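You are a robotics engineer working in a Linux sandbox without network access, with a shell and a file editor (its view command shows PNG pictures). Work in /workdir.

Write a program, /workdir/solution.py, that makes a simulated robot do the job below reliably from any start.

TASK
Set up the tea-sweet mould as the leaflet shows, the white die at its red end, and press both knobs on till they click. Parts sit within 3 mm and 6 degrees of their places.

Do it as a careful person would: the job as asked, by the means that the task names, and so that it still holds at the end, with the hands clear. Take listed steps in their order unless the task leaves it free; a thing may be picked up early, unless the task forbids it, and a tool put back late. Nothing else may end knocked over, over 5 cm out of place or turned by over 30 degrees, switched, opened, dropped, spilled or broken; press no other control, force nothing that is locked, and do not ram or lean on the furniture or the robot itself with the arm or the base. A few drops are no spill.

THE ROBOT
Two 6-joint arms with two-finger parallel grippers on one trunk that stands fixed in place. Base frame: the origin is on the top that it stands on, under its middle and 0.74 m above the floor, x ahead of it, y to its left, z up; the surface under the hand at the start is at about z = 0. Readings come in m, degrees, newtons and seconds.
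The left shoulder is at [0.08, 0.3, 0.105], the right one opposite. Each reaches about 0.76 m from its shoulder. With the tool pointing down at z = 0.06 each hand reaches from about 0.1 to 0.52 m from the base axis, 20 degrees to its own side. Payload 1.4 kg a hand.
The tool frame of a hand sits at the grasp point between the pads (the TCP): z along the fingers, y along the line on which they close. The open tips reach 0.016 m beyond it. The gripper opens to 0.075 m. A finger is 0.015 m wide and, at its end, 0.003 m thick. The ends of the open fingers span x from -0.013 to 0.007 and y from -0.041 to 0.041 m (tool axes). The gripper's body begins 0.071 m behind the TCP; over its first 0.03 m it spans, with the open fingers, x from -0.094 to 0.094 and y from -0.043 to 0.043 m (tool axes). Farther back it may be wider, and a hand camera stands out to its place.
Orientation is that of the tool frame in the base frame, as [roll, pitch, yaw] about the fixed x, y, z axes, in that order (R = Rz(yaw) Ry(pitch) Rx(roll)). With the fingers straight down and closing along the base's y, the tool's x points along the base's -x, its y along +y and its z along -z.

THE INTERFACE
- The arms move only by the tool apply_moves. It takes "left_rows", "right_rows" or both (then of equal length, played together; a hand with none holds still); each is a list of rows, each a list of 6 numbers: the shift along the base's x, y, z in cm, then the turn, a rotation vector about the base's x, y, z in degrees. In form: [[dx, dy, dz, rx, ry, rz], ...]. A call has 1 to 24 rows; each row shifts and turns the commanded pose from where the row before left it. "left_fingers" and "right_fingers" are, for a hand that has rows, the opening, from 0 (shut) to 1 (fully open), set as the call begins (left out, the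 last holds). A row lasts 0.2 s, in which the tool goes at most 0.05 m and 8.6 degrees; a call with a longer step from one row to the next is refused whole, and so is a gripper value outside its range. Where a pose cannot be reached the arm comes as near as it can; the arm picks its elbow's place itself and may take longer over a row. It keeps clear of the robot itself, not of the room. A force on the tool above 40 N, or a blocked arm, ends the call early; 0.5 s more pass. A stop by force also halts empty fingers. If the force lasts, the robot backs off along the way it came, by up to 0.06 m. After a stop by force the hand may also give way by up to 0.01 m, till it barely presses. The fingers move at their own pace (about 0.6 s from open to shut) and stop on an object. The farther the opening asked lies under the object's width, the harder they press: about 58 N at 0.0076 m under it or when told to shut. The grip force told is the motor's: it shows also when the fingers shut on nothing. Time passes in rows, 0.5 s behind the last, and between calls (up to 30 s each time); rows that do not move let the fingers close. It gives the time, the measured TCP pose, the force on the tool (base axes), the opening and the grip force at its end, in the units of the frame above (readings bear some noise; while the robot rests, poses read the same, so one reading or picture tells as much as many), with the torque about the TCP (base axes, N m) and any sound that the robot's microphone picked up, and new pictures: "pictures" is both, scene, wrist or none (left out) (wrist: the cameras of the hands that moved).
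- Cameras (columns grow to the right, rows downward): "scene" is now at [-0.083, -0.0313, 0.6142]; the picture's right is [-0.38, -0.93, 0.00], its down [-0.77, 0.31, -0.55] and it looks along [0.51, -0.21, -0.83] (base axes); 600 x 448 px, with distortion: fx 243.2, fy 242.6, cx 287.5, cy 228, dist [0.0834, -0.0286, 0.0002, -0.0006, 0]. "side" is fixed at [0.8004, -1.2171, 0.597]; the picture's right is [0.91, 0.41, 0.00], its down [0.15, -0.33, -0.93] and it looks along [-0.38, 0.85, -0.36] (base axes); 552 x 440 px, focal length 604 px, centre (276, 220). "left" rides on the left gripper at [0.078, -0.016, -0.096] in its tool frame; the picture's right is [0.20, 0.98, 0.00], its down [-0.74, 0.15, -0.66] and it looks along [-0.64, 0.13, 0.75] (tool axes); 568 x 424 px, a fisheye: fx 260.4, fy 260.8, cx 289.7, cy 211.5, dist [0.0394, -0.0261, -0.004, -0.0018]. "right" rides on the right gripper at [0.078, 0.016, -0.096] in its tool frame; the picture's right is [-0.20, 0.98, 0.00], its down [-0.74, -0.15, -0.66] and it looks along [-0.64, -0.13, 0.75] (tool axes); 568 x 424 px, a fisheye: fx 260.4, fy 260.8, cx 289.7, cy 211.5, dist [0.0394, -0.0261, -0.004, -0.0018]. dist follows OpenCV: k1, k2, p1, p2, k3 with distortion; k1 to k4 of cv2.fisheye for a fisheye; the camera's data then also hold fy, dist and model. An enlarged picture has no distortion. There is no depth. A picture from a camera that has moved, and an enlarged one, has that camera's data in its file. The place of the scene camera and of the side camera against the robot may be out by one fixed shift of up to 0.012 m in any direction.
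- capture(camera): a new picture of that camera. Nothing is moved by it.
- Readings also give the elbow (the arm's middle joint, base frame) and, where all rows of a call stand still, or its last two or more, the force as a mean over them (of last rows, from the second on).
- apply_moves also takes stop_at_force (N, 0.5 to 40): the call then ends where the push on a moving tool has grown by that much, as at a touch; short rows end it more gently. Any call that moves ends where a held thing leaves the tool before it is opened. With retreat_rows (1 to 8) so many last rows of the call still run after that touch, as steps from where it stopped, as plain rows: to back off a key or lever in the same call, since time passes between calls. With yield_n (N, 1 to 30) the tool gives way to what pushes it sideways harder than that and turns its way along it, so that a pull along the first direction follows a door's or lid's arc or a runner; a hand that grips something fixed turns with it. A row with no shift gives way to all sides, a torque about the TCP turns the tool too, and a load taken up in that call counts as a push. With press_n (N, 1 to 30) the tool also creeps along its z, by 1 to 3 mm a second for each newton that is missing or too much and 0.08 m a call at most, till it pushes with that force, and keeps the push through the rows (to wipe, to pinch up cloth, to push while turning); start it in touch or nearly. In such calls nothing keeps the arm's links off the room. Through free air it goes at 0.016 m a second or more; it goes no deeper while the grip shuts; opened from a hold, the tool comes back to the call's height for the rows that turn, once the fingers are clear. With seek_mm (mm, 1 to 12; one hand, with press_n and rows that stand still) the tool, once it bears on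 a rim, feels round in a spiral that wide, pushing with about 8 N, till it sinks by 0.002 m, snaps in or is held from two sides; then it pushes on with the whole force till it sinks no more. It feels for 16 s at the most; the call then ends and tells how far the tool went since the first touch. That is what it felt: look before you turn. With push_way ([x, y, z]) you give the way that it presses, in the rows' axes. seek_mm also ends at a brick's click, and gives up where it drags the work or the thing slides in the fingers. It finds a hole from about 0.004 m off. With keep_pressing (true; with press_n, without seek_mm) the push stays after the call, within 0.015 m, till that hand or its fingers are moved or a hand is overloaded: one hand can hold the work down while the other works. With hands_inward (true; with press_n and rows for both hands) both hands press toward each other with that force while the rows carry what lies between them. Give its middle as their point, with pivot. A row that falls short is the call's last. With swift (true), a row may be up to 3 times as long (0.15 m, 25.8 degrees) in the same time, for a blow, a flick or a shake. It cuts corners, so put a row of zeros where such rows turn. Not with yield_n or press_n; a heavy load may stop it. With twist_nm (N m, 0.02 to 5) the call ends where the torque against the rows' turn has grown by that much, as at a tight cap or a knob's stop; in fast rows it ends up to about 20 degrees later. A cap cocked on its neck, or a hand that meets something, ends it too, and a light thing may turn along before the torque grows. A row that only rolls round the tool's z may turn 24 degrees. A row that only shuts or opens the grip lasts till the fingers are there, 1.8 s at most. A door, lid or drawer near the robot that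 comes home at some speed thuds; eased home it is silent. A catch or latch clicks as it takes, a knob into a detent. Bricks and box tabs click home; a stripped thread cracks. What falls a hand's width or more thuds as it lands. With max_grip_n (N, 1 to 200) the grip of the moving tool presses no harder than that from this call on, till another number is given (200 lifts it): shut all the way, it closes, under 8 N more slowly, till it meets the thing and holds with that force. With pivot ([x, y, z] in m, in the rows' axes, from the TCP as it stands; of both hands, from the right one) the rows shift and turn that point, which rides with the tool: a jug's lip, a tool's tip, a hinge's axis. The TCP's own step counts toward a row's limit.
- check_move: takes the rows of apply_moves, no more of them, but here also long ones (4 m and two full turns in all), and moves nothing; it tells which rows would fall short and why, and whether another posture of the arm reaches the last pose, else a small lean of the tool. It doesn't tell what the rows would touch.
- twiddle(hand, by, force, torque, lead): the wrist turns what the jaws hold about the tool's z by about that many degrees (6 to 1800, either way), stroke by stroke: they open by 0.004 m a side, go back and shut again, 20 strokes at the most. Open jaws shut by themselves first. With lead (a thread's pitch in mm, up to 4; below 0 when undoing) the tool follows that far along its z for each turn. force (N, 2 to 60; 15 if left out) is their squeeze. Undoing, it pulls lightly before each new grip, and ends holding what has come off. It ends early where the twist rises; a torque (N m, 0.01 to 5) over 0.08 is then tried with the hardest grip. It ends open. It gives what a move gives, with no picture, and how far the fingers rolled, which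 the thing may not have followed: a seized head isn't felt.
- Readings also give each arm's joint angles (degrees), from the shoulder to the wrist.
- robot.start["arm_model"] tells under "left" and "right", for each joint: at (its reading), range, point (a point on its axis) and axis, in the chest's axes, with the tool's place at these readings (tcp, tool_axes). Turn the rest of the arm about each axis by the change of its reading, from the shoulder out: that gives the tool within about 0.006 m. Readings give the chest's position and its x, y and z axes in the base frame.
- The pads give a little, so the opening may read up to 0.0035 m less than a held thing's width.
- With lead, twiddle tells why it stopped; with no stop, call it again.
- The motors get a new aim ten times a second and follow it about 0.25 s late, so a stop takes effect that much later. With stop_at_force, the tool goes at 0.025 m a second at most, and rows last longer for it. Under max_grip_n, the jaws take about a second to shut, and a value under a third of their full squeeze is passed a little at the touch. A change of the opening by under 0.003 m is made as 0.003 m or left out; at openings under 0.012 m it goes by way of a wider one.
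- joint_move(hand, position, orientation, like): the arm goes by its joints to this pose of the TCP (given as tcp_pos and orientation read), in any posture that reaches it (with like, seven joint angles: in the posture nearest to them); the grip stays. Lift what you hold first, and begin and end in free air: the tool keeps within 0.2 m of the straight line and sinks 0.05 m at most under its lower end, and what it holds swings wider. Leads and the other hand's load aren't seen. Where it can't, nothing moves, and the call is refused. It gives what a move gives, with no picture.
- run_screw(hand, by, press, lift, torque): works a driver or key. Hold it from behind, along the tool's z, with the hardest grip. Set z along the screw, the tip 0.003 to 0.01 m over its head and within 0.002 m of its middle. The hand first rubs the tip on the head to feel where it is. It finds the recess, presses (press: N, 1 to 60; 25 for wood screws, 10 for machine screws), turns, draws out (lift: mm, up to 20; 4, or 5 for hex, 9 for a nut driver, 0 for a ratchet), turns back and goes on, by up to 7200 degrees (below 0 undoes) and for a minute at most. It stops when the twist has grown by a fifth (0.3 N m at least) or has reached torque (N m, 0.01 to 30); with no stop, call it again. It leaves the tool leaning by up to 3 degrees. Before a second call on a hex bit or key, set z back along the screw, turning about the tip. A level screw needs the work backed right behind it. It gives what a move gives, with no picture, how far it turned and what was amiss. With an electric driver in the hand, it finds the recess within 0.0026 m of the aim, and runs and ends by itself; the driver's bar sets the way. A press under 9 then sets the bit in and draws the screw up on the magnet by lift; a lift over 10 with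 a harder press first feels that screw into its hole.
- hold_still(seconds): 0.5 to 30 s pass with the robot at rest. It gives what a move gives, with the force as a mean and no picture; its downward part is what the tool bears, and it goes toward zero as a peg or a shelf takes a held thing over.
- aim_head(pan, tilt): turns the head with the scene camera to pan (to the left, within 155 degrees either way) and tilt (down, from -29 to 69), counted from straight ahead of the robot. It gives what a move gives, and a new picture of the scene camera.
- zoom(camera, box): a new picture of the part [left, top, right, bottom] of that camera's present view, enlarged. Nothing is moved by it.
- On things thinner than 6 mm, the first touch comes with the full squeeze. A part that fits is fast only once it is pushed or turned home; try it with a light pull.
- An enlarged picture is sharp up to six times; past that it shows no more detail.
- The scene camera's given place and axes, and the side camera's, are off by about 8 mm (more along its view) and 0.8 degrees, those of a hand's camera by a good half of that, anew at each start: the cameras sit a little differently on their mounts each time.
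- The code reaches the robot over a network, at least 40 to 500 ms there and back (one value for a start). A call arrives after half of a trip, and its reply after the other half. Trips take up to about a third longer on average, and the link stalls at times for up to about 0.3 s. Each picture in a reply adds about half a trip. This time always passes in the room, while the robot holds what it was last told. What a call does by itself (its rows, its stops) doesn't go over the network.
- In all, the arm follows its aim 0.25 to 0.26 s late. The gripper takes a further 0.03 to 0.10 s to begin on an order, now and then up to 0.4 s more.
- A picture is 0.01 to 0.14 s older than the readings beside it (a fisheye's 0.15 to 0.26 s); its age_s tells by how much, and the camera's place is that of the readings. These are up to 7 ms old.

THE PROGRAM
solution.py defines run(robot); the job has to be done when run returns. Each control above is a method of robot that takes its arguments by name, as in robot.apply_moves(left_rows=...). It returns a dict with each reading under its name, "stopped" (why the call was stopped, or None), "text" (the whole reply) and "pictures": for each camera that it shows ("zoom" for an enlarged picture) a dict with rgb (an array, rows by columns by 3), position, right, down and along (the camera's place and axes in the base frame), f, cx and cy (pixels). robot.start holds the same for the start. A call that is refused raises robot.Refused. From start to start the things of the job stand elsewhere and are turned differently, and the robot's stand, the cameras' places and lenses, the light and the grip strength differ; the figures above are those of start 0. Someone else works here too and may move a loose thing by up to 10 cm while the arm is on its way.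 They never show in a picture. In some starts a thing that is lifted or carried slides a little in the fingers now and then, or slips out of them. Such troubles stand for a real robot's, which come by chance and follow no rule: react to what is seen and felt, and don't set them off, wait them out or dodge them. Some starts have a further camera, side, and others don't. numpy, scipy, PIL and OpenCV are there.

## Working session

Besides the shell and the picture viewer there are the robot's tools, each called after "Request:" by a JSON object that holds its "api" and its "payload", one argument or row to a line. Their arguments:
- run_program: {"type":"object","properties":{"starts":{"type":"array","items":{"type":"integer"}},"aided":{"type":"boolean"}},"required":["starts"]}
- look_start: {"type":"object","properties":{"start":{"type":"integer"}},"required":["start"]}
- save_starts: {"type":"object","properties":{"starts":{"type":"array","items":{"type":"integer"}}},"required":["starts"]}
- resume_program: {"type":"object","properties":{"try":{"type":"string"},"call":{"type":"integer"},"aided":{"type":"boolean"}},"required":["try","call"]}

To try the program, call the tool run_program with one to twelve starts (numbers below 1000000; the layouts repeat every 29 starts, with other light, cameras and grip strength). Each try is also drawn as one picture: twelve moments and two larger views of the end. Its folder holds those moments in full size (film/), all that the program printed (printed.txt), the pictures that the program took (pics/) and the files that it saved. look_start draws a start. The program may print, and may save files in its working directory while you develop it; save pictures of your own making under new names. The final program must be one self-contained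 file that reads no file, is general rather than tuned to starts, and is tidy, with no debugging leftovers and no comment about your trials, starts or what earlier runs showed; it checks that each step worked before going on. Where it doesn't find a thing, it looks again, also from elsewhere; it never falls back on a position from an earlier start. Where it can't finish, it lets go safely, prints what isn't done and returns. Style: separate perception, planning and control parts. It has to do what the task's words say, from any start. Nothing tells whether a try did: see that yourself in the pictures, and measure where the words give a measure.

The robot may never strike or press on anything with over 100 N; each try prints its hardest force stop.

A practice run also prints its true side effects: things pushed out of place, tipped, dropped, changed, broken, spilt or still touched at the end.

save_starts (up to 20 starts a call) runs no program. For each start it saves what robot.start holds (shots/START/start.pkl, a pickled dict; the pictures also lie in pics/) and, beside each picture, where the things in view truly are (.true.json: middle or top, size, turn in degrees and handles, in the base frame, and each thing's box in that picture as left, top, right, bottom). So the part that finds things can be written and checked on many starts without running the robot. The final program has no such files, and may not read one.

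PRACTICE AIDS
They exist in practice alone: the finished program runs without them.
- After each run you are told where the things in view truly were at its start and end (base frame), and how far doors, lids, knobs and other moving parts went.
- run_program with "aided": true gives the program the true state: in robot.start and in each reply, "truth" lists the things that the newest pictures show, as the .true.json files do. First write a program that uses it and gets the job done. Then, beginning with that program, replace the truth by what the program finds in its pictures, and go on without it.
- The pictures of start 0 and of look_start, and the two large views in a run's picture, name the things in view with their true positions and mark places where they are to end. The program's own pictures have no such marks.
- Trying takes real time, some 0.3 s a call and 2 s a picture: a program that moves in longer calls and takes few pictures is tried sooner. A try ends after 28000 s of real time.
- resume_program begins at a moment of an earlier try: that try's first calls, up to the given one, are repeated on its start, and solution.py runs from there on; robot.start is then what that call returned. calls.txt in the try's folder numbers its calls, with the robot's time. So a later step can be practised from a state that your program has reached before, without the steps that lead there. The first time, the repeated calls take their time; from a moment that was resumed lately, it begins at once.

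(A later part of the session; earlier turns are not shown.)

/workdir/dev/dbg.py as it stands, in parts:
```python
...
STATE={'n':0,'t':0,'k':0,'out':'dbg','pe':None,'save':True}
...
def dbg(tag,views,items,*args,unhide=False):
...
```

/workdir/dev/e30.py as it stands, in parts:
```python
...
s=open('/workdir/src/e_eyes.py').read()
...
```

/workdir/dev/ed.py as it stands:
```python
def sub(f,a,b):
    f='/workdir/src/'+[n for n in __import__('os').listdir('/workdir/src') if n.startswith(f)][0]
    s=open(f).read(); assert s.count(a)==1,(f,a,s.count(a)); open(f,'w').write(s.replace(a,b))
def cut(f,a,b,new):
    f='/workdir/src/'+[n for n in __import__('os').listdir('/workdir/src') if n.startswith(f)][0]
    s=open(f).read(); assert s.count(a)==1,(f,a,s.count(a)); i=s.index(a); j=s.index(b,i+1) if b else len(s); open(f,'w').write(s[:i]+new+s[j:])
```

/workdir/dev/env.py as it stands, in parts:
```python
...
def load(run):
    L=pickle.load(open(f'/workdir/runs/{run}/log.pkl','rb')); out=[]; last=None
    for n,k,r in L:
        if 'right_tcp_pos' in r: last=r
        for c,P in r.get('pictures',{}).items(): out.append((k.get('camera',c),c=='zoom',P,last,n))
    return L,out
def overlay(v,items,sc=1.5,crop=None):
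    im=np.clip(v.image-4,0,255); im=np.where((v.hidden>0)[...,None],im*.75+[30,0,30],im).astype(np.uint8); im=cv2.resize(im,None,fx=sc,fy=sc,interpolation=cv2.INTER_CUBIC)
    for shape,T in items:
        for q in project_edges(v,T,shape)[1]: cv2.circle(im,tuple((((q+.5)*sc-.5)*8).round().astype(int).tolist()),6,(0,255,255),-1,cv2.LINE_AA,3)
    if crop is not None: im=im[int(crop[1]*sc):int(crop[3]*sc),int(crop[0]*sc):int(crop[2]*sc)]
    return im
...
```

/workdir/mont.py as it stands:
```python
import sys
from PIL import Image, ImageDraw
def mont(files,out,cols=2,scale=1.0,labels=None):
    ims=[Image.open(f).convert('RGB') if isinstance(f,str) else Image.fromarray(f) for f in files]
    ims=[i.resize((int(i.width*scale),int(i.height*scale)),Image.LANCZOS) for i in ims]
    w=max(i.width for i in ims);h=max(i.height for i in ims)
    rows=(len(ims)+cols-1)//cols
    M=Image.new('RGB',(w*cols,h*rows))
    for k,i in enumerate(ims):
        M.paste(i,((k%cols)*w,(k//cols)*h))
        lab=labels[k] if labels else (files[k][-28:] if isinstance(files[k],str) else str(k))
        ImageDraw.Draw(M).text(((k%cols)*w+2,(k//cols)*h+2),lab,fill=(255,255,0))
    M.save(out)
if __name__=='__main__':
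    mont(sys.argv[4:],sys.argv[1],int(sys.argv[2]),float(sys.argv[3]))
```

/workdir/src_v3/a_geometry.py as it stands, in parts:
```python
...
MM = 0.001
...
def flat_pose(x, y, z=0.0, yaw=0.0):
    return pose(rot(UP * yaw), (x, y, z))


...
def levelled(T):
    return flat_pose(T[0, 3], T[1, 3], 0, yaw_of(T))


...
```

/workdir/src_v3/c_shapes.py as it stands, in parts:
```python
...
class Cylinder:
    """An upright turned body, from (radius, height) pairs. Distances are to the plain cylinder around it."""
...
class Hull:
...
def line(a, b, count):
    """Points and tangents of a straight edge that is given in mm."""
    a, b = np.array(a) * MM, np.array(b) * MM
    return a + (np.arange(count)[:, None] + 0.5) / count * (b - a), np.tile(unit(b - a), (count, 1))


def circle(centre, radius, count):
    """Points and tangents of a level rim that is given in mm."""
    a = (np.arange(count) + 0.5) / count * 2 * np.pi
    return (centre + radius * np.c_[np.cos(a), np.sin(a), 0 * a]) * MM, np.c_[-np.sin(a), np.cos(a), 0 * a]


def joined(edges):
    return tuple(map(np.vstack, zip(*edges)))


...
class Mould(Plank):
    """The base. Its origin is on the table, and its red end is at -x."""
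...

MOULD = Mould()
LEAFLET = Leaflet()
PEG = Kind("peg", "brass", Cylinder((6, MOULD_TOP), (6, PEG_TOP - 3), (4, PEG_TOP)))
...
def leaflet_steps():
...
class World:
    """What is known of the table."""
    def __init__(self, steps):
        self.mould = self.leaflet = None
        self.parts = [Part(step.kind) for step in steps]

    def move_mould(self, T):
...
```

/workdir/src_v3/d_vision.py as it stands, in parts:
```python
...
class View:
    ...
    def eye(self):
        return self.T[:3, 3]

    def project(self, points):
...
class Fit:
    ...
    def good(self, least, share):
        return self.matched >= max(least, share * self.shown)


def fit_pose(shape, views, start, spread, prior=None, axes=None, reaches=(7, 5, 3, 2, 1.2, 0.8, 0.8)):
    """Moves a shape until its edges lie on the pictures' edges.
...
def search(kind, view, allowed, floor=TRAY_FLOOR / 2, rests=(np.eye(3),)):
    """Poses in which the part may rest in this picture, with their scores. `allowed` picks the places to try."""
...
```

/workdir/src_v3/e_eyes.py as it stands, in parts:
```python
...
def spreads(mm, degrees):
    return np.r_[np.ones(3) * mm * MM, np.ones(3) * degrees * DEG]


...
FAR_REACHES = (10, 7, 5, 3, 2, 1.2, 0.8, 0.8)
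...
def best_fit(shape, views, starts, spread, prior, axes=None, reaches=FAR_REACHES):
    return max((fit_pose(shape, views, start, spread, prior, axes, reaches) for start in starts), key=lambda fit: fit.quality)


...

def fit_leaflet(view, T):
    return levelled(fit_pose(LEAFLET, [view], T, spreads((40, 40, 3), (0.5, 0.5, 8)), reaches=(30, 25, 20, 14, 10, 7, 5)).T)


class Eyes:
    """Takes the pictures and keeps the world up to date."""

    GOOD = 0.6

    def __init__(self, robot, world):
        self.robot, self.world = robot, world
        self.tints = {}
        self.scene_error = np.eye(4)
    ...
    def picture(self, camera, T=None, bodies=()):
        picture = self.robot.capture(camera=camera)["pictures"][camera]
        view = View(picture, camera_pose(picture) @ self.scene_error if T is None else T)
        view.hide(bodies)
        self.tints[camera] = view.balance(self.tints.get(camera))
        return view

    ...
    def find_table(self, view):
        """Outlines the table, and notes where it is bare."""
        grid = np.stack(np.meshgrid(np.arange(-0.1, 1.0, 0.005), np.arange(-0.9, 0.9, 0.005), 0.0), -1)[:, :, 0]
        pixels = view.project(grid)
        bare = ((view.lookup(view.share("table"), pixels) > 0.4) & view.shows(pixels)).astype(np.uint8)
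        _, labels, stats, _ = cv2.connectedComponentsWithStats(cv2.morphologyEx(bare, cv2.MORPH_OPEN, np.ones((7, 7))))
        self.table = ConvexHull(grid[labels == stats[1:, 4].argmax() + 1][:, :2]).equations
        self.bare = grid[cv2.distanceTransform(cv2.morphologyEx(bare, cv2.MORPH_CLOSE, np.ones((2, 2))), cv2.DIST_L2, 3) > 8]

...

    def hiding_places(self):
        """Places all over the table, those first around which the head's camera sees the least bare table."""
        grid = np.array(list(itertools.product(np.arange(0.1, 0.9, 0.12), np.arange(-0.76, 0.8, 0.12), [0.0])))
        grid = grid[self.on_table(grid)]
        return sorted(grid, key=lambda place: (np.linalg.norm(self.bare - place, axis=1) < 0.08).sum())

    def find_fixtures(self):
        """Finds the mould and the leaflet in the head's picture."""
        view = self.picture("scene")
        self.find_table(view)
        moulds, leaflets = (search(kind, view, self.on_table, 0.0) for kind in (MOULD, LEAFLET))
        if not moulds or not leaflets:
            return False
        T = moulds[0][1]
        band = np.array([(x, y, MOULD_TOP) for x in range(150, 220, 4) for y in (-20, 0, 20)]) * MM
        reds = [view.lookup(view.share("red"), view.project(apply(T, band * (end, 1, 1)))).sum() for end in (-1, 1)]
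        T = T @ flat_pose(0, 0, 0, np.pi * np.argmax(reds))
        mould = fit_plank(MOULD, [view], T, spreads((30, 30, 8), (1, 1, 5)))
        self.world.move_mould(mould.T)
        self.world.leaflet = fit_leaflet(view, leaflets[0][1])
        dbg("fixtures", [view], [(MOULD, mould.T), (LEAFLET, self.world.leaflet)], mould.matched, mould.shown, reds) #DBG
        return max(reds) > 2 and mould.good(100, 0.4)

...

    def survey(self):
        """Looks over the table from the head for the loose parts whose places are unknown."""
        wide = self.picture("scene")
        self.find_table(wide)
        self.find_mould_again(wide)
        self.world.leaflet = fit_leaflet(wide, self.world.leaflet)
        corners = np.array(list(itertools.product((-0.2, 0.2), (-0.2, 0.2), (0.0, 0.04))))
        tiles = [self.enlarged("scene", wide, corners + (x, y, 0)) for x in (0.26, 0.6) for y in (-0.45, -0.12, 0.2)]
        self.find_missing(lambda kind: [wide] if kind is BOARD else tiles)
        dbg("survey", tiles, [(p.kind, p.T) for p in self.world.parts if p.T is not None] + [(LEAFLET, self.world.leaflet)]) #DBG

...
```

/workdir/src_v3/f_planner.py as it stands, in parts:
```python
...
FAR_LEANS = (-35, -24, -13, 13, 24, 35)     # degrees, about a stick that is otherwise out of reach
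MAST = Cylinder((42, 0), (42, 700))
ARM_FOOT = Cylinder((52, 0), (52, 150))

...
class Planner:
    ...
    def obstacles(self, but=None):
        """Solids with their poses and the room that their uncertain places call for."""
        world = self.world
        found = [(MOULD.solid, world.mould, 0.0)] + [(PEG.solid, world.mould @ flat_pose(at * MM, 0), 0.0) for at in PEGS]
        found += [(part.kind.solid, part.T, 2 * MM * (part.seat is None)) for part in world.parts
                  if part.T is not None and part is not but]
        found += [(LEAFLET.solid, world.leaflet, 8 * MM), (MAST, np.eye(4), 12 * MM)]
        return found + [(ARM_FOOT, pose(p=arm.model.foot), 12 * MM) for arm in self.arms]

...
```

View /workdir/v/a.png

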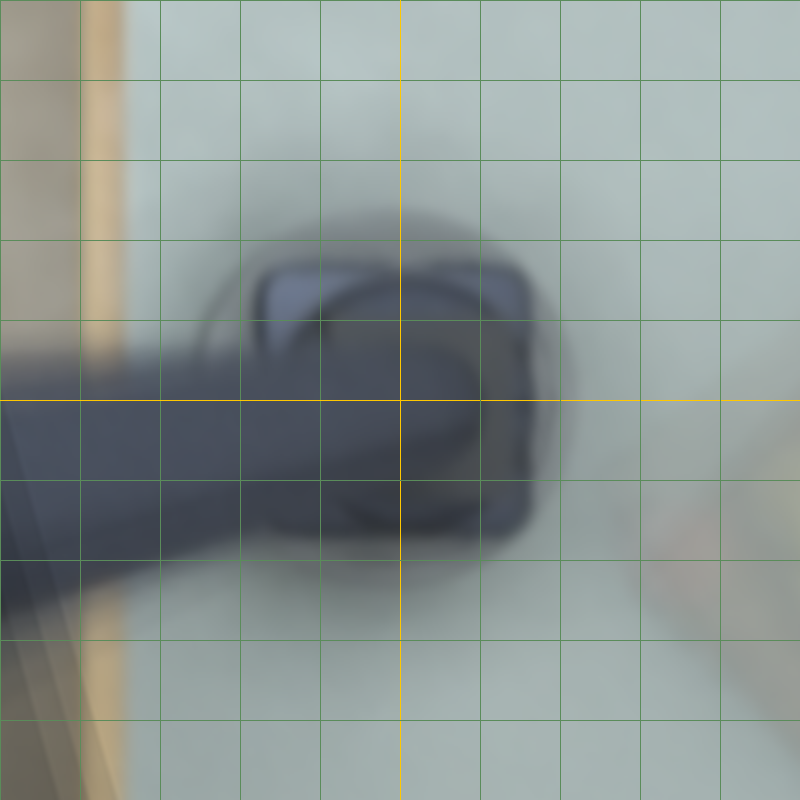

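```bash
cd /workdir/dev; cat > e40.py <<'EOF'
from ed import *
sub('c_','''MOULD = Mould()
''','''class Mast(Kind):
    """The foot of the mast that bears the robot's head. It is known by the dark square block on it."""

    solid_colour = False
    POLE = Hull(np.vstack([circle((0, 0, 110), 32, 12)[0], circle((0, 0, 80), 32, 12)[0], circle((-160, 0, 550), 20, 12)[0]]) / MM)

    def __init__(self):
        super().__init__("mast", None, Cylinder((50, 0), (50, 80)))

    def edges(self, eye):
        return joined([line((34, -27, 80), (34, 27, 80), 20)] + [line((-27, y, 80), (27, y, 80), 20) for y in (-34, 34)])


MAST = Mast()
MOULD = Mould()
''')
sub('c_','''        self.mould = self.leaflet = None
''','''        self.mould = self.leaflet = None
        self.mast = np.eye(4)
''')
sub('f_','''MAST = Cylinder((42, 0), (42, 700))
''','')
sub('f_','''(LEAFLET.solid, world.leaflet, 8 * MM), (MAST, np.eye(4), 12 * MM)]''','''(LEAFLET.solid, world.leaflet, 8 * MM), (MAST.solid, world.mast, 3 * MM), (MAST.POLE, world.mast, 6 * MM)]''')
cut('e_','def fit_leaflet(view, T):','class Eyes','''def fit_leaflet(view, starts):
    """The leaflet's pose, if one of these starts leads to it."""
    fits = [fit_pose(LEAFLET, [view], T, spreads((40, 40, 3), (0.5, 0.5, 8)), reaches=(30, 25, 20, 14, 10, 7, 5)) for T in starts]
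    dbg("leaflet", [], [], [round(fit.quality, 2) for fit in fits]) #DBG
    best = max(fits, key=lambda fit: fit.quality, default=None)
    return levelled(best.T) if best and best.quality > 0.55 else None


''')
cut('e_','''        _, labels, stats, _ = cv2.connectedComponentsWithStats(cv2.morphologyEx(bare, cv2.MORPH_OPEN, np.ones((7, 7))))''','    def hiding_places','''        patches = cv2.morphologyEx(bare, cv2.MORPH_OPEN, np.ones((7, 7)))
        _, labels, stats, _ = cv2.connectedComponentsWithStats(patches)
        largest = cv2.findNonZero((labels == stats[1:, 4].argmax() + 1).astype(np.uint8))
        top = cv2.fillConvexPoly(np.zeros_like(bare), cv2.boxPoints(cv2.minAreaRect(largest)).round().astype(np.int32), 1)
        self.table = ConvexHull(grid[patches & top > 0][:, :2]).equations
        self.bare = grid[cv2.distanceTransform(cv2.morphologyEx(bare & top, cv2.MORPH_CLOSE, np.ones((2, 2))), cv2.DIST_L2, 3) > 8]

    def on_table(self, points):
        return (points[:, :2] @ self.table[:, :2].T + self.table[:, 2]).max(1) < -8 * MM

    def find_leaflet(self, view):
        return fit_leaflet(view, [T for _, T in search(LEAFLET, view, self.on_table, 0.0)[:5]])

''')
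sub('e_','''        moulds, leaflets = (search(kind, view, self.on_table, 0.0) for kind in (MOULD, LEAFLET))
        if not moulds or not leaflets:
''','''        moulds, self.world.leaflet = search(MOULD, view, self.on_table, 0.0), self.find_leaflet(view)
        if not moulds or self.world.leaflet is None:
''')
sub('e_','''        self.world.leaflet = fit_leaflet(view, leaflets[0][1])
''','')
sub('e_','''        self.world.leaflet = fit_leaflet(wide, self.world.leaflet)
''','''        self.find_obstacles_again(wide)
''')
sub('e_','''    def survey(self):
''','''    def find_obstacles_again(self, wide):
        leaflet = fit_leaflet(wide, [self.world.leaflet])
        leaflet = self.find_leaflet(wide) if leaflet is None else leaflet
        if leaflet is not None:
            self.world.leaflet = leaflet
        starts = [flat_pose(x * MM, y * MM) for x in (-14, 0, 14) for y in (-14, 0, 14)]
        mast = best_fit(MAST, [wide], starts, spreads((15, 15, 1), 0.5), np.eye(4), reaches=FAR_REACHES[:4])
        dbg("mast", [], [], mast.matched, mast.shown, mast.quality, mast.T[:3, 3] * 1000) #DBG
        if mast.good(40, 0.7):
            self.world.mast = levelled(mast.T)

    def survey(self):
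''')
EOF
python e40.py; cd ..; cat > dev/y3.py <<'EOF'
exec(open('/workdir/dev/env.py').read())
pics=pickle.load(open('dev/heads.pkl','rb'))
STATE['save']=False
class R:
    def capture(s,camera): return {'pictures':{camera:s.P}}
ims=[]
for name,P in pics[:25]:
    r=R(); r.P=P; e=Eyes(r,World(leaflet_steps())); print(name,e.find_fixtures()); v=e.picture('scene'); e.find_obstacles_again(v)
    im=overlay(v,[(MOULD,e.world.mould),(LEAFLET,e.world.leaflet),(MAST,e.world.mast)],1)
    g=np.stack(np.meshgrid(np.arange(-0.1, 1.0, 0.02), np.arange(-0.9, 0.9, 0.02), 0.0), -1).reshape(-1,3); g=g[e.on_table(g)]
    for q in v.project(g): cv2.circle(im,tuple(q.round().astype(int).tolist()),1,(255,0,255),-1)
    ims.append(cv2.resize(im,(400,299),interpolation=cv2.INTER_AREA)[...,::-1])
ims=ims[13:25]
cv2.imwrite('v/a.jpg',np.vstack([np.hstack(ims[i:i+3]) for i in (0,3,6,9)]))
EOF
python dev/y3.py | grep -v "leaflet\|fixtures"
```

```text
012_start0 True
[0 0s] mast: 46 60 0.61 [-1.46 14.21  0.02]
012_start32 True
[0 0s] mast: 57 60 0.76 [0.29 1.94 0.09]
012_start41 True
[0 0s] mast: 52 60 0.69 [-1.68 11.25 -0.13]
013_start41 True
[0 0s] mast: 53 60 0.71 [-1.67 11.36 -0.18]
013_start58 True
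[0 0s] mast: 60 60 0.8 [ -7.3  -12.48   0.03]
013_start60 True
[0 0s] mast: 60 60 0.8 [6.38 1.06 0.16]
013_start63 True
[0 0s] mast: 54 60 0.72 [14.41  0.24  0.21]
013_start64 True
[0 0s] mast: 45 60 0.6 [-18.92  -9.47   0.22]
013_start65 True
[0 0s] mast: 60 60 0.8 [-1.99  1.15  0.15]
014_start0 True
[0 0s] mast: 47 60 0.63 [-1.51 14.12 -0.01]
014_start32 True
[0 0s] mast: 52 60 0.68 [0.3  1.75 0.08]
014_start63 True
[0 0s] mast: 53 60 0.7 [13.88  0.21  0.21]
014_start64 True
[0 0s] mast: 51 60 0.68 [-18.96  -9.35   0.23]
015_start116 True
[0 0s] mast: 60 60 0.8 [ 6.02 -1.12 -0.28]
015_start117 True
[0 0s] mast: 60 60 0.8 [-5.44  5.7   0.06]
015_start119 True
[0 0s] mast: 60 60 0.8 [  0.27 -12.34   0.12]
015_start121 True
[0 0s] mast: 60 60 0.8 [-8.54 -1.31  0.21]
015_start123 True
[0 0s] mast: 60 60 0.8 [-4.18  7.87  0.3 ]
015_start124 True
[0 0s] mast: 60 60 0.8 [-8.08  7.57  0.28]
015_start125 True
[0 0s] mast: 38 60 0.49 [-10.78  -1.89  -0.  ]
015_start126 True
[0 0s] mast: 54 60 0.72 [-2.62  9.93  0.26]
015_start131 True
[0 0s] mast: 60 60 0.8 [-6.64 -5.65 -0.19]
015_start135 True
[0 0s] mast: 60 60 0.8 [ 0.05 -2.35  0.04]
015_start137 True
[0 0s] mast: 47 60 0.58 [-10.81  13.67   0.09]
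015_start138 True
[0 0s] mast: 60 60 0.8 [-6.79  1.84  0.24]
```

View /workdir/v/a.jpg

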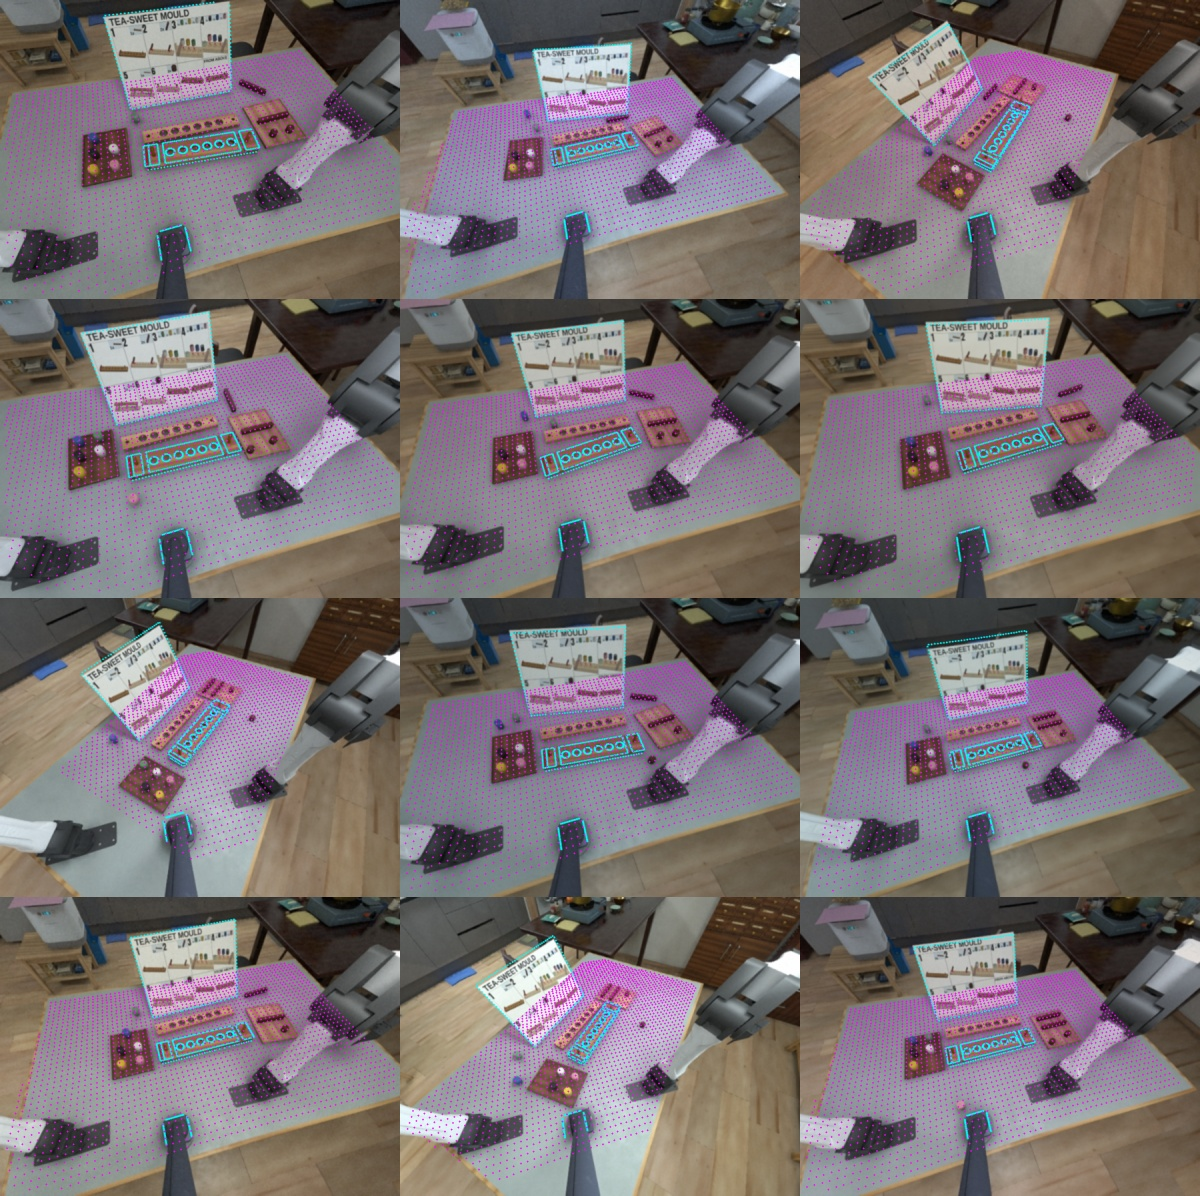

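```bash
cd /workdir/dev; cat > e41.py <<'EOF'
from ed import *
cut('e_','''        _, labels, stats, _ = cv2.connectedComponentsWithStats(patches)''','        self.table = ConvexHull','''        labels = cv2.connectedComponents(patches)[1]
        near = cv2.findNonZero(np.isin(labels, labels[(np.linalg.norm(grid, axis=2) < 0.35) & (patches > 0)]).astype(np.uint8))
        top = cv2.fillConvexPoly(np.zeros_like(bare), cv2.boxPoints(cv2.minAreaRect(near)).round().astype(np.int32), 1)
''')
sub('e_','"""Outlines the table, and notes where it is bare."""','"""Outlines the table, a rectangle around the bare patches that come near the robot, and notes where it is bare."""')
sub('e_','mast.good(40, 0.7)','mast.good(35, 0.6)')
EOF
python e41.py; cd ..; sed -i 's/ims=ims\[13:25\]/ims=[ims[i] for i in (1,10,15,19,23,0,2,4,5,6,7,8)]/' dev/y3.py; python dev/y3.py | grep -c True
```

```text
25
```

View /workdir/v/a.jpg

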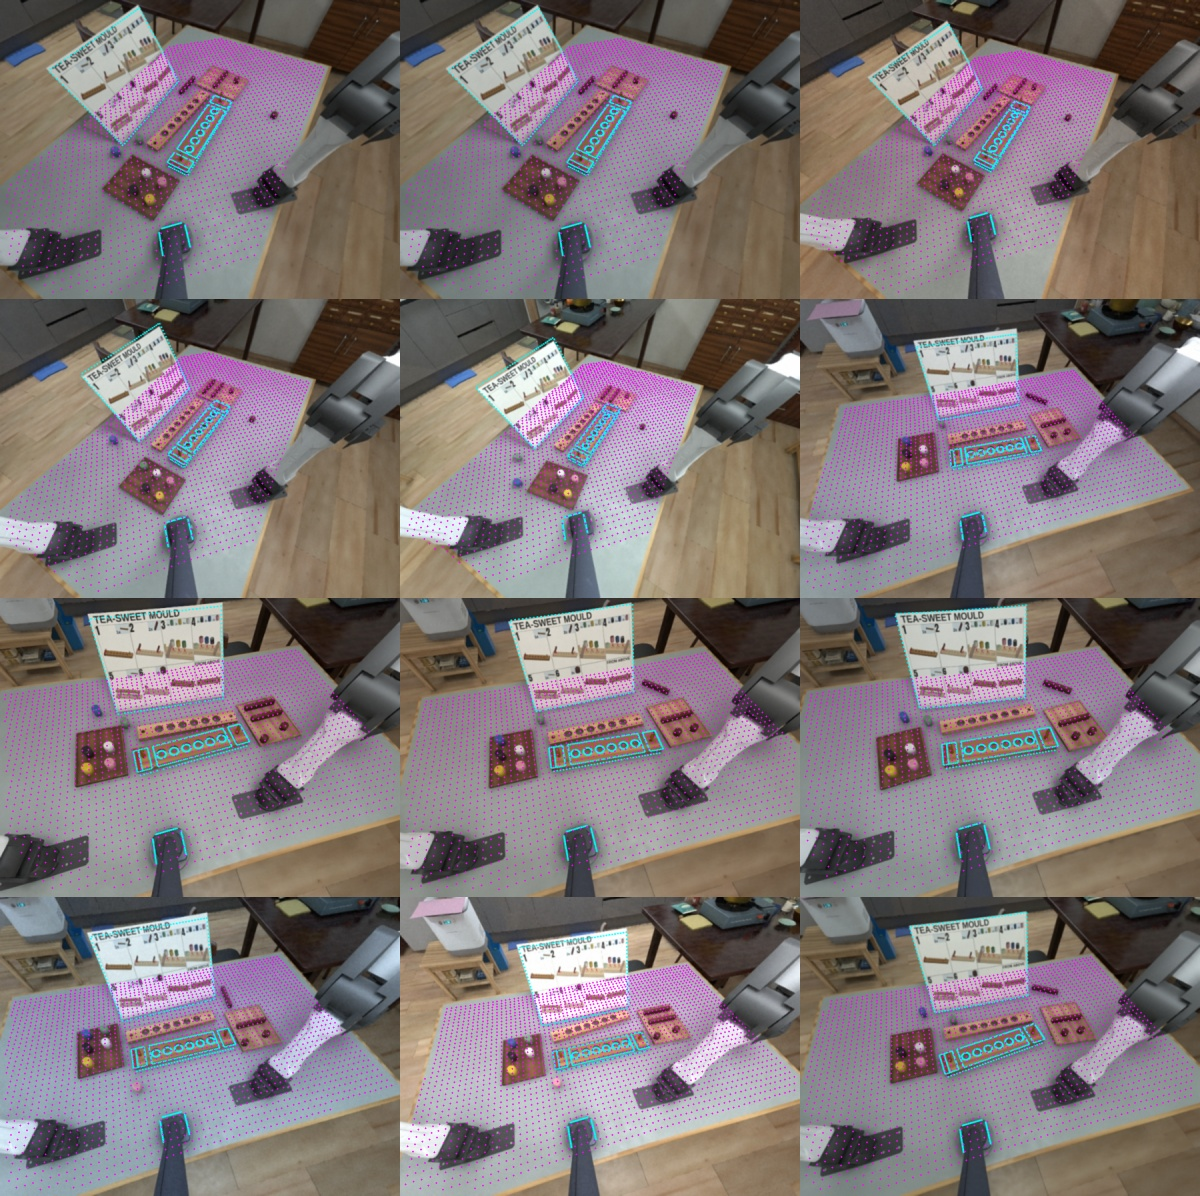

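```bash
cd /workdir; python - <<'EOF'
import re,glob,numpy as np
for f in sorted(glob.glob('runs/01[45]*/dbg.txt')):
    for l in open(f):
        m=re.search(r'inspect (.*?): \((\d+), (\d+)\) \[(.*?)\]',l)
        if m:
            v=np.array(m[4].split(),float)
            if np.linalg.norm(v[:3])>3.5 or np.linalg.norm(v[3:])>3.5 or int(m[2])<0.7*int(m[3]): print(f[5:17],l.strip()[:130])
EOF
grep -n "board" runs/015_start116/dbg.txt | head -5; awk '/plan board/{f=1} f' runs/015_start116/dbg.txt | grep -v settle | cut -c1-170 | head -60
```

```text
015_start121 [283 559s] inspect black die: (113, 184) [ 0.13  0.21 -0.31  0.05  0.56 -0.05] (344, 433) [-0.06  0.61  0.71 -0.16 -0.16 -0.03]
015_start126 [310 630s] inspect board: (352, 374) [ 0.98 -0.25  6.77 -0.41 -0.21  0.02] (458, 540) [ 0.56  0.88 -1.16  0.01  0.42  0.3 ]
015_start126 [344 705s] inspect knob: (118, 144) [-0.5  -0.4   0.67  0.43 -4.52  0.2 ] (417, 446) [ 0.6  -0.45  1.02  0.32 -0.3   0.15]
015_start131 [362 718s] inspect knob: (132, 142) [-2.94 -0.37  7.36 -0.05 -1.71  0.03] (286, 316) [-0.63  0.09 -1.42 -0.42  0.46  0.12]
015_start137 [181 394s] inspect green die: (127, 190) [ 0.64  0.39 -1.87 -0.22 -0.48  0.11] (319, 409) [ 1.56 -3.14  1.6  -0.5   0.07 -0.58]
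015_start137 [186 406s] inspect green die: (125, 189) [-1.45  0.24 -0.12  0.48  3.61 -0.33] (269, 367) [ 0.27  1.28 -0.41  0.14 -0.05  0.06]
015_start137 [191 418s] inspect green die: (130, 188) [ 0.1  -0.06 -0.04  0.32  0.64 -0.21] (293, 382) [-0.12  0.31  0.24 -0.04  0.06  0.06]
015_start137 [195 428s] inspect green die: (124, 189) [-0.03  0.08 -0.01  0.26  0.2  -0.18] (292, 374) [ 0.21  0.03  0.34 -0.09 -0.01  0.01]
015_start137 [219 483s] inspect pink die: (185, 191) [ 1.97  0.08  7.57 -0.45 -0.19  0.18] (381, 483) [ 0.73  0.73  0.26 -0.33 -0.08 -0.11]
11:[28 41s] finds board: [(0.87, 370.0, -146.0, 10.0, 1), (0.36, 394.0, -478.0, 10.0, 1)]
166:[266 586s] plan board: right 1.09 [ 28.74  18.61 105.57  48.83  80.21 -59.8 ] tilt 10.0 0.0 [-1.74  0.   11.97] None
167:[270 592s] look board: 0.85 [ 369.18 -143.43    9.54] [-0.8   2.21 -0.36] 1.0
168:[270 592s] plan board: right 0.54 [ 29.12  18.69 105.54  48.71  80.25 -59.36] tilt 10.0 0.0 [-1.74  0.   11.97] None
170:[273 599s] track board: 0.68 [(0.68, 1)]
[266 586s] plan board: right 1.09 [ 28.74  18.61 105.57  48.83  80.21 -59.8 ] tilt 10.0 0.0 [-1.74  0.   11.97] None
[270 592s] look board: 0.85 [ 369.18 -143.43    9.54] [-0.8   2.21 -0.36] 1.0
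[270 592s] plan board: right 0.54 [ 29.12  18.69 105.54  48.71  80.25 -59.36] tilt 10.0 0.0 [-1.74  0.   11.97] None
[273 599s] track board: 0.68 [(0.68, 1)]
[274 599s] look board: 0.68 [ 369.02 -144.22    9.95] [-0.16 -0.79  0.41] 1.0
[277 610s] grip: 53.6 57.8 [ 0.55 -0.06  0.24]
[280 613s] inspect board: (327, 355) [ 0.07 -0.1  -0.06 -0.4   0.04  0.18] (438, 549) [-0.75  0.42  0.92  0.01  0.28  0.02]
[285 626s] mould moved?: (0, 3) (10, 17) [-15.19   1.52   1.97  -0.02   0.4    0.32]
[285 626s] inspect board: (328, 354) [-0.03 -0.01 -0.07 -0.24  0.05  0.04] (10, 17) [-15.19   1.52   1.97  -0.02   0.4    0.32]
[285 626s] aim: 16.8 [-16.08   4.07  35.25   0.77   0.85  -0.04]
[290 637s] mould moved?: (25, 39) (31, 39) [-6.09 -1.2   0.25  0.04  0.07 -0.79]
[290 637s] inspect board: (324, 354) [ 0.   -0.01 -0.01 -0.08 -0.01  0.01] (31, 39) [-6.09 -1.2   0.25  0.04  0.07 -0.79]
[290 637s] aim: 6.59 [-5.91  0.08 38.55  0.36  0.08  0.65]
[293 643s] inspect board: (326, 354) [ 0.04 -0.02  0.02 -0.07  0.    0.02] (31, 41) [-0.49 -0.16  0.49  0.02  0.1   0.03]
[293 643s] aim: 1.44 [-0.87  0.58 39.22  0.09  0.4  -0.14]
[294 649s] lowered: 23.0 [ 3.63 -1.22 26.14 -0.39 -0.88 -0.07] [2.2, 0.1, -0.3]
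[296 656s] lowered: -3.0 [ 5.2  -2.13 17.89 -1.62 -2.47  0.23] [-3.0, -1.8, 10.8]
[297 661s] followed: 17.88 [-1.3, -1.6, 14.3]
[299 669s] lowered: 23.0 [ 0.39 -0.21 23.25  0.1  -0.19  0.14] [0.8, 1.4, -2.6]
[301 676s] lowered: -3.0 [ 3.09 -0.94 17.83 -1.54 -1.96  0.16] [-1.7, -1.3, 10.9]
[302 681s] followed: 17.63 [-2.2, -1.6, 13.9]
[304 689s] lowered: 23.0 [ 3.13 -0.53 28.01 -0.58 -0.89 -0.  ] [-0.2, 2.6, 1.8]
[306 697s] lowered: -3.0 [ 5.15 -1.72 17.85 -1.42 -2.67  0.16] [-1.5, -1.4, 11.1]
[307 702s] followed: 17.51 [-1.8, -2.9, 14.1]
[309 710s] lowered: 23.0 [ 1.81 -1.53 27.71 -0.68 -0.58  0.09] [0.3, -0.9, -1.4]
[311 718s] lowered: -3.0 [ 4.25 -1.57 17.6  -1.82 -2.57  0.28] [-2.1, -2.0, 10.5]
[312 722s] followed: 17.41 [-3.5, -2.3, 11.6]
[314 730s] lowered: 23.0 [ 1.79  0.5  27.42 -0.29 -0.58 -0.24] [1.8, 2.2, -0.6]
[316 738s] lowered: -3.0 [ 3.89 -1.45 17.51 -1.52 -2.57  0.04] [-2.6, -2.7, 10.3]
[317 743s] followed: 17.32 [-3.3, -1.4, 13.4]
[321 751s] inspect board: (295, 334) [ 0.12  0.01 -0.6   0.03 -1.6   0.03] (24, 31) [-0.    0.3   0.04  0.02  0.02  0.05]
[321 751s] aim: 1.78 [-1.35  1.06 40.19  0.2  -1.48 -0.1 ]
[322 757s] lowered: 23.0 [ 2.93 -1.27 26.96 -0.46 -1.07  0.29] [0.5, 1.0, -0.8]
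[324 765s] lowered: -3.0 [ 4.47 -1.86 17.83 -1.54 -2.34  0.06] [-1.0, -0.2, 11.8]
[325 770s] followed: 17.7 [-1.8, -1.4, 15.2]
[327 777s] lowered: 23.0 [ 0.52 -0.21 23.97 -0.13  0.04 -0.21] [1.0, 0.7, -2.4]
[329 785s] lowered: -3.0 [ 3.44 -1.84 18.1  -1.67 -2.13  0.06] [-1.5, -2.1, 11.8]
[330 790s] followed: 17.67 [-3.4, -2.0, 14.3]
[332 798s] lowered: 23.0 [ 2.37 -0.16 28.38 -0.48 -0.67 -0.3 ] [-0.1, 2.1, 1.0]
[334 806s] lowered: -3.0 [ 6.38 -2.61 17.32 -1.43 -2.75 -0.13] [-2.1, -0.9, 9.3]
[335 811s] followed: 17.15 [-0.3, -0.5, 13.3]
[337 818s] lowered: 23.0 [-0.82  0.35 22.71  0.11  0.13 -0.08] [-1.5, -0.3, -3.1]
[339 825s] lowered: -3.0 [ 2.69 -1.45 17.13 -1.44 -1.94  0.1 ] [-1.9, -1.6, 9.6]
[340 830s] followed: 16.94 [-1.9, -1.5, 13.7]
[342 838s] lowered: 23.0 [ 2.7  -2.37 27.36 -0.79 -0.66 -0.14] [-0.2, 2.5, 0.1]
[344 846s] lowered: -3.0 [ 6.   -4.01 16.95 -1.84 -2.44  0.01] [0.5, -0.1, 10.5]
[345 851s] followed: 16.36 [-2.7, -0.2, 13.1]
[346 854s] MISHAP: Mishap('the six-hole board does not go into its place')
[350 868s] set down: [148.65  31.21  16.11] [0.3, 2.3, 6.2]
[357 882s] mould again: 919 1048 [ 2.32  0.52 -0.37  0.12 -0.25 -0.3 ]
[363 882s] survey:
[363 882s] plan board: right 0.77 [ 76.34  17.97 104.76  44.97  87.49  -8.59] tilt 10.0 0.0 [-1.74  0.   11.97] None
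[368 896s] look board: 0.87 [147.61  31.71  10.46] [-1.05  0.5  -5.65] 1.0
[368 896s] plan board: right 0.21 [ 76.54  18.43 105.5   43.77  87.47  -8.69] tilt 10.0 0.0 [-1.74  0.   11.97] None
[373 908s] look board: 0.76 [148.66  31.06  10.75] [ 1.06 -0.66  0.29] 1.0
[376 918s] grip: 53.6 58.0 [0.29 0.88 0.75]
[379 922s] inspect board: (335, 362) [ 0.33 -0.17  0.01 -0.63  0.26  0.05] (426, 517) [ 0.16  0.66  0.41  0.03  0.5  -0.17]
[384 934s] mould moved?: (29, 39) (37, 37) [-8.84 -1.5  -4.96 -0.04 -0.7   0.01]
[384 934s] inspect board: (331, 360) [ 0.   -0.01 -0.08 -0.31  0.01  0.04] (37, 37) [-8.84 -1.5  -4.96 -0.04 -0.7   0.01]
[384 934s] aim: 11.99 [-12.    -0.29  42.47   0.74  -0.24   0.06]
```

```bash
cd /workdir; grep -B14 -A14 "MISHAP" runs/015_start126/dbg.txt | cut -c1-190; echo; grep -B24 -A12 "MISHAP" runs/015_start131/dbg.txt | cut -c1-190
```

```text
[143 282s] aim: 0.77 [-0.26 -0.64 13.52  0.02  0.27 -0.21]
[144 287s] lowered: 2.0 [-0.01 -0.9  -0.11  0.15  0.16  0.1 ] [0.3, -0.2, -1.7]
[145 290s] lowered: -3.0 [-0.04 -0.35 -0.71 -0.04 -0.34  0.16] [-1.5, 3.4, -1.2]
[150 296s] check yellow die: (141, 148) (610, 654) [-0.12 -0.17  0.    0.2   0.15 -0.01] [0.82]
[150 296s] checkpoint: 7
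[150 296s] plan green die: left 1.84 [19.67 36.38 76.78 43.81 85.43 -6.11] tilt 20.0 0.0 [-3.42  0.   15.58] None
[154 302s] look green die: 0.89 [501.46 140.39  19.25] [1.68 2.75 0.42] 1.0
[154 302s] plan green die: left 1.24 [19.28 36.52 76.46 44.   85.4  -6.22] tilt 20.0 0.0 [-3.42  0.   15.58] None
[156 309s] settle: [-0.37 -0.09  0.4 ] [ 0.08 -0.14  0.15 -0.08  0.23  0.21] [-0.09 -0.36  0.   -0.04 -0.06 -0.04]
[158 309s] look green die: 0.87 [500.97 138.55  19.38] [-0.49 -1.84  0.13] 1.0
[158 309s] plan green die: left 1.42 [19.8  36.47 76.52 43.82 87.82  0.4 ] tilt 20.0 0.0 [-3.42  0.   15.58] None
[160 316s] settle: [-1.64  0.09 -1.37] [ 0.08 -0.21  0.63 -0.26  0.07  0.04] [-0.12 -0.3  -0.06 -0.01 -0.15 -0.13]
[161 320s] settle: [-0.38  0.65  0.64] [-0.11 -0.3   0.36 -0.2  -0.16 -0.04] [-0.16 -0.22 -0.31  0.1  -0.18 -0.14]
[163 320s] look green die: 0.9 [501.17 140.27  19.41] [0.2  1.73 0.04] 1.0
[165 328s] MISHAP: Mishap('the fingers met something on their way to the green die')
[170 336s] mould again: 751 811 [ 0.61 -0.9  -0.26 -0.17 -0.16 -0.03]
[176 336s] finds green die: [(0.89, 500.0, 138.0, 19.0, 1)]
[176 336s] survey:
[176 336s] plan green die: left 1.83 [19.55 36.45 76.66 44.01 84.48 -8.73] tilt 20.0 0.0 [-3.42  0.   15.58] None
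[180 345s] look green die: 0.91 [500.5  137.95  19.14] [0.68 0.19 0.31] 1.0
[180 345s] plan green die: left 1.35 [19.7  36.46 76.58 43.85 86.21 -3.98] tilt 20.0 0.0 [-3.42  0.   15.58] None
[182 353s] settle: [-0.69 -0.75 -1.26] [ 0.11  0.14  0.02  0.05 -0.06 -0.15] [-0.05 -0.05 -0.22  0.09 -0.06 -0.06]
[184 353s] look green die: 0.89 [500.68 139.22  19.43] [0.17 1.27 0.29] 1.0
[187 362s] grip: 26.4 50.1 [ 0.47 -0.32  3.19]
[190 367s] inspect green die: (165, 177) [ 0.13  0.52 -0.35 -0.07  0.51 -0.  ] (662, 717) [ 1.17 -0.74  1.31  0.26 -0.02 -0.04]
[191 372s] settle: [-0.76 -0.08 -3.31] [ 0.13  0.52 -0.16  0.16  0.15  0.2 ] [-0.07 -0.07 -0.16  0.05 -0.02 -0.  ]
[192 376s] settle: [-0.36 -0.07 -5.24] [ 0.05  0.49  0.35 -0.42  0.06  0.22] [-0.12 -0.28 -0.1  -0.02 -0.08 -0.08]
[194 376s] inspect green die: (171, 184) [ 0.24 -0.05 -0.26  0.11  0.25 -0.05] (597, 642) [-0.41  0.49 -0.56 -0.14 -0.02  0.03]
[194 376s] aim: 1.4 [-0.53 -1.14 10.81 -0.    0.63  0.16]

[201 404s] checkpoint: 5
[201 404s] plan blue die: left 2.61 [ 16.64   2.12 124.3   22.38  89.24   4.08] tilt 30.0 0.0 [-5.    0.   15.51] None
[206 416s] look blue die: 0.93 [387.88 200.07  26.42] [-2.16  0.71  0.53] 1.0
[206 416s] plan blue die: left 2.08 [ 17.03   1.68 124.6   22.69  90.64   6.5 ] tilt 30.0 0.0 [-5.    0.   15.51] None
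[208 423s] settle: [1.53 0.34 2.29] [-0.18 -0.19 -0.2  -0.08 -0.1  -0.05] [ 0.02 -0.21 -0.04 -0.13  0.09  0.03]
[209 427s] settle: [0.15 0.75 0.43] [-0.16 -0.16  0.1  -0.1  -0.08 -0.09] [ 0.09 -0.13  0.04 -0.1   0.13  0.05]
[210 427s] track blue die: 0.68 [(0.58, 13), (0.4, 45)]
[211 427s] look blue die: 0.72 [401.78 198.52  19.03] [13.89 -1.55 -7.39] 1.0
[211 427s] plan blue die: left 2.11 [ 17.18   5.44 122.34  21.54  92.76  10.23] tilt 30.0 0.0 [-5.    0.   15.51] None
[213 434s] settle: [-0.19 -0.39  1.46] [ 0.02 -0.18 -0.12  0.2  -0.11 -0.08] [ 0.15 -0.07 -0.   -0.05  0.16  0.09]
[215 434s] look blue die: 0.94 [388.13 200.64  26.29] [-13.65   2.12   7.26] 1.0
[215 434s] plan blue die: left 2.11 [ 18.17   2.21 123.95  23.74  94.99  14.24] tilt 30.0 0.0 [-5.    0.   15.51] None
[217 440s] settle: [ 0.26  0.03 -0.75] [-0.06  0.08  0.11 -0.22 -0.09 -0.06] [ 0.14  0.    0.05 -0.13  0.21  0.12]
[218 440s] track blue die: 0.65 [(0.64, 15), (0.38, 40)]
[219 440s] look blue die: 0.63 [403.05 204.01  19.12] [14.92  3.38 -7.17] 1.0
[219 440s] plan blue die: left 2.07 [ 16.3    5.39 122.37  21.56  92.8   10.28] tilt 30.0 0.0 [-5.    0.   15.51] None
[221 447s] settle: [-1.08  0.22 -0.7 ] [-0.08  0.03  0.03  0.22 -0.21 -0.08] [ 0.16 -0.03  0.01 -0.05  0.24  0.15]
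[223 447s] look blue die: 0.68 [394.67 199.92  19.02] [-8.38 -4.09 -0.11] 1.0
[223 447s] plan blue die: left 2.02 [ 17.53   4.03 123.87  21.6   93.51  11.57] tilt 30.0 0.0 [-5.    0.   15.51] None
[225 454s] settle: [-0.19 -0.13 -0.7 ] [-0.03  0.    0.16 -0.19 -0.14 -0.11] [ 0.19 -0.04 -0.01 -0.13  0.33  0.18]
[227 454s] look blue die: 0.72 [404.88 200.09  18.91] [10.21  0.17 -0.1 ] 1.0
[227 454s] plan blue die: left 2.02 [ 16.79   5.98 121.76  21.56  92.75  10.21] tilt 30.0 0.0 [-5.    0.   15.51] None
[229 460s] settle: [ 0.44 -0.2  -0.55] [-0.04  0.07  0.08 -0.25 -0.13 -0.1 ] [ 0.2  -0.04 -0.07 -0.06  0.38  0.23]
[231 460s] look blue die: 0.94 [387.79 201.06  26.25] [-17.08   0.97   7.34] 1.0
[231 460s] MISHAP: Mishap('the blue die does not stay in one place')
[235 466s] mould again: 817 918 [ 1.28 -0.81 -0.17 -0.19 -0.24  0.05]
[241 466s] survey:
[241 466s] plan blue die: left 2.62 [ 18.24   2.19 123.96  23.87  95.41  15.02] tilt 30.0 0.0 [-5.    0.   15.51] None
[244 473s] look blue die: 0.9 [387.91 200.1   26.22] [ 0.12 -0.96 -0.03] 1.0
[244 473s] plan blue die: left 2.05 [ 18.26   2.2  123.98  23.71  94.96  14.18] tilt 30.0 0.0 [-5.    0.   15.51] None
[246 480s] settle: [-0.7   0.37  0.03] [-0.09 -0.13  0.1   0.08 -0.1   0.14] [ 0.11 -0.03 -0.05  0.02  0.21  0.13]
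[247 480s] track blue die: 0.66 [(0.86, 1), (0.34, 40)]
[248 480s] look blue die: 0.7 [402.67 202.61  19.29] [14.76  2.51 -6.94] 1.0
[248 480s] plan blue die: left 2.02 [ 16.92   5.55 122.1   22.01  94.24  12.86] tilt 30.0 0.0 [-5.    0.   15.51] None
[250 487s] settle: [-0.89  0.14 -1.1 ] [-0.06  0.03  0.16 -0.   -0.19 -0.1 ] [ 0.14  0.02 -0.09 -0.01  0.25  0.08]
[252 487s] look blue die: 0.93 [388.26 201.61  26.42] [-14.41  -1.     7.13] 1.0
[252 487s] plan blue die: left 2.09 [ 18.34   2.36 123.71  24.19  96.15  16.39] tilt 30.0 0.0 [-5.    0.   15.51] None
```

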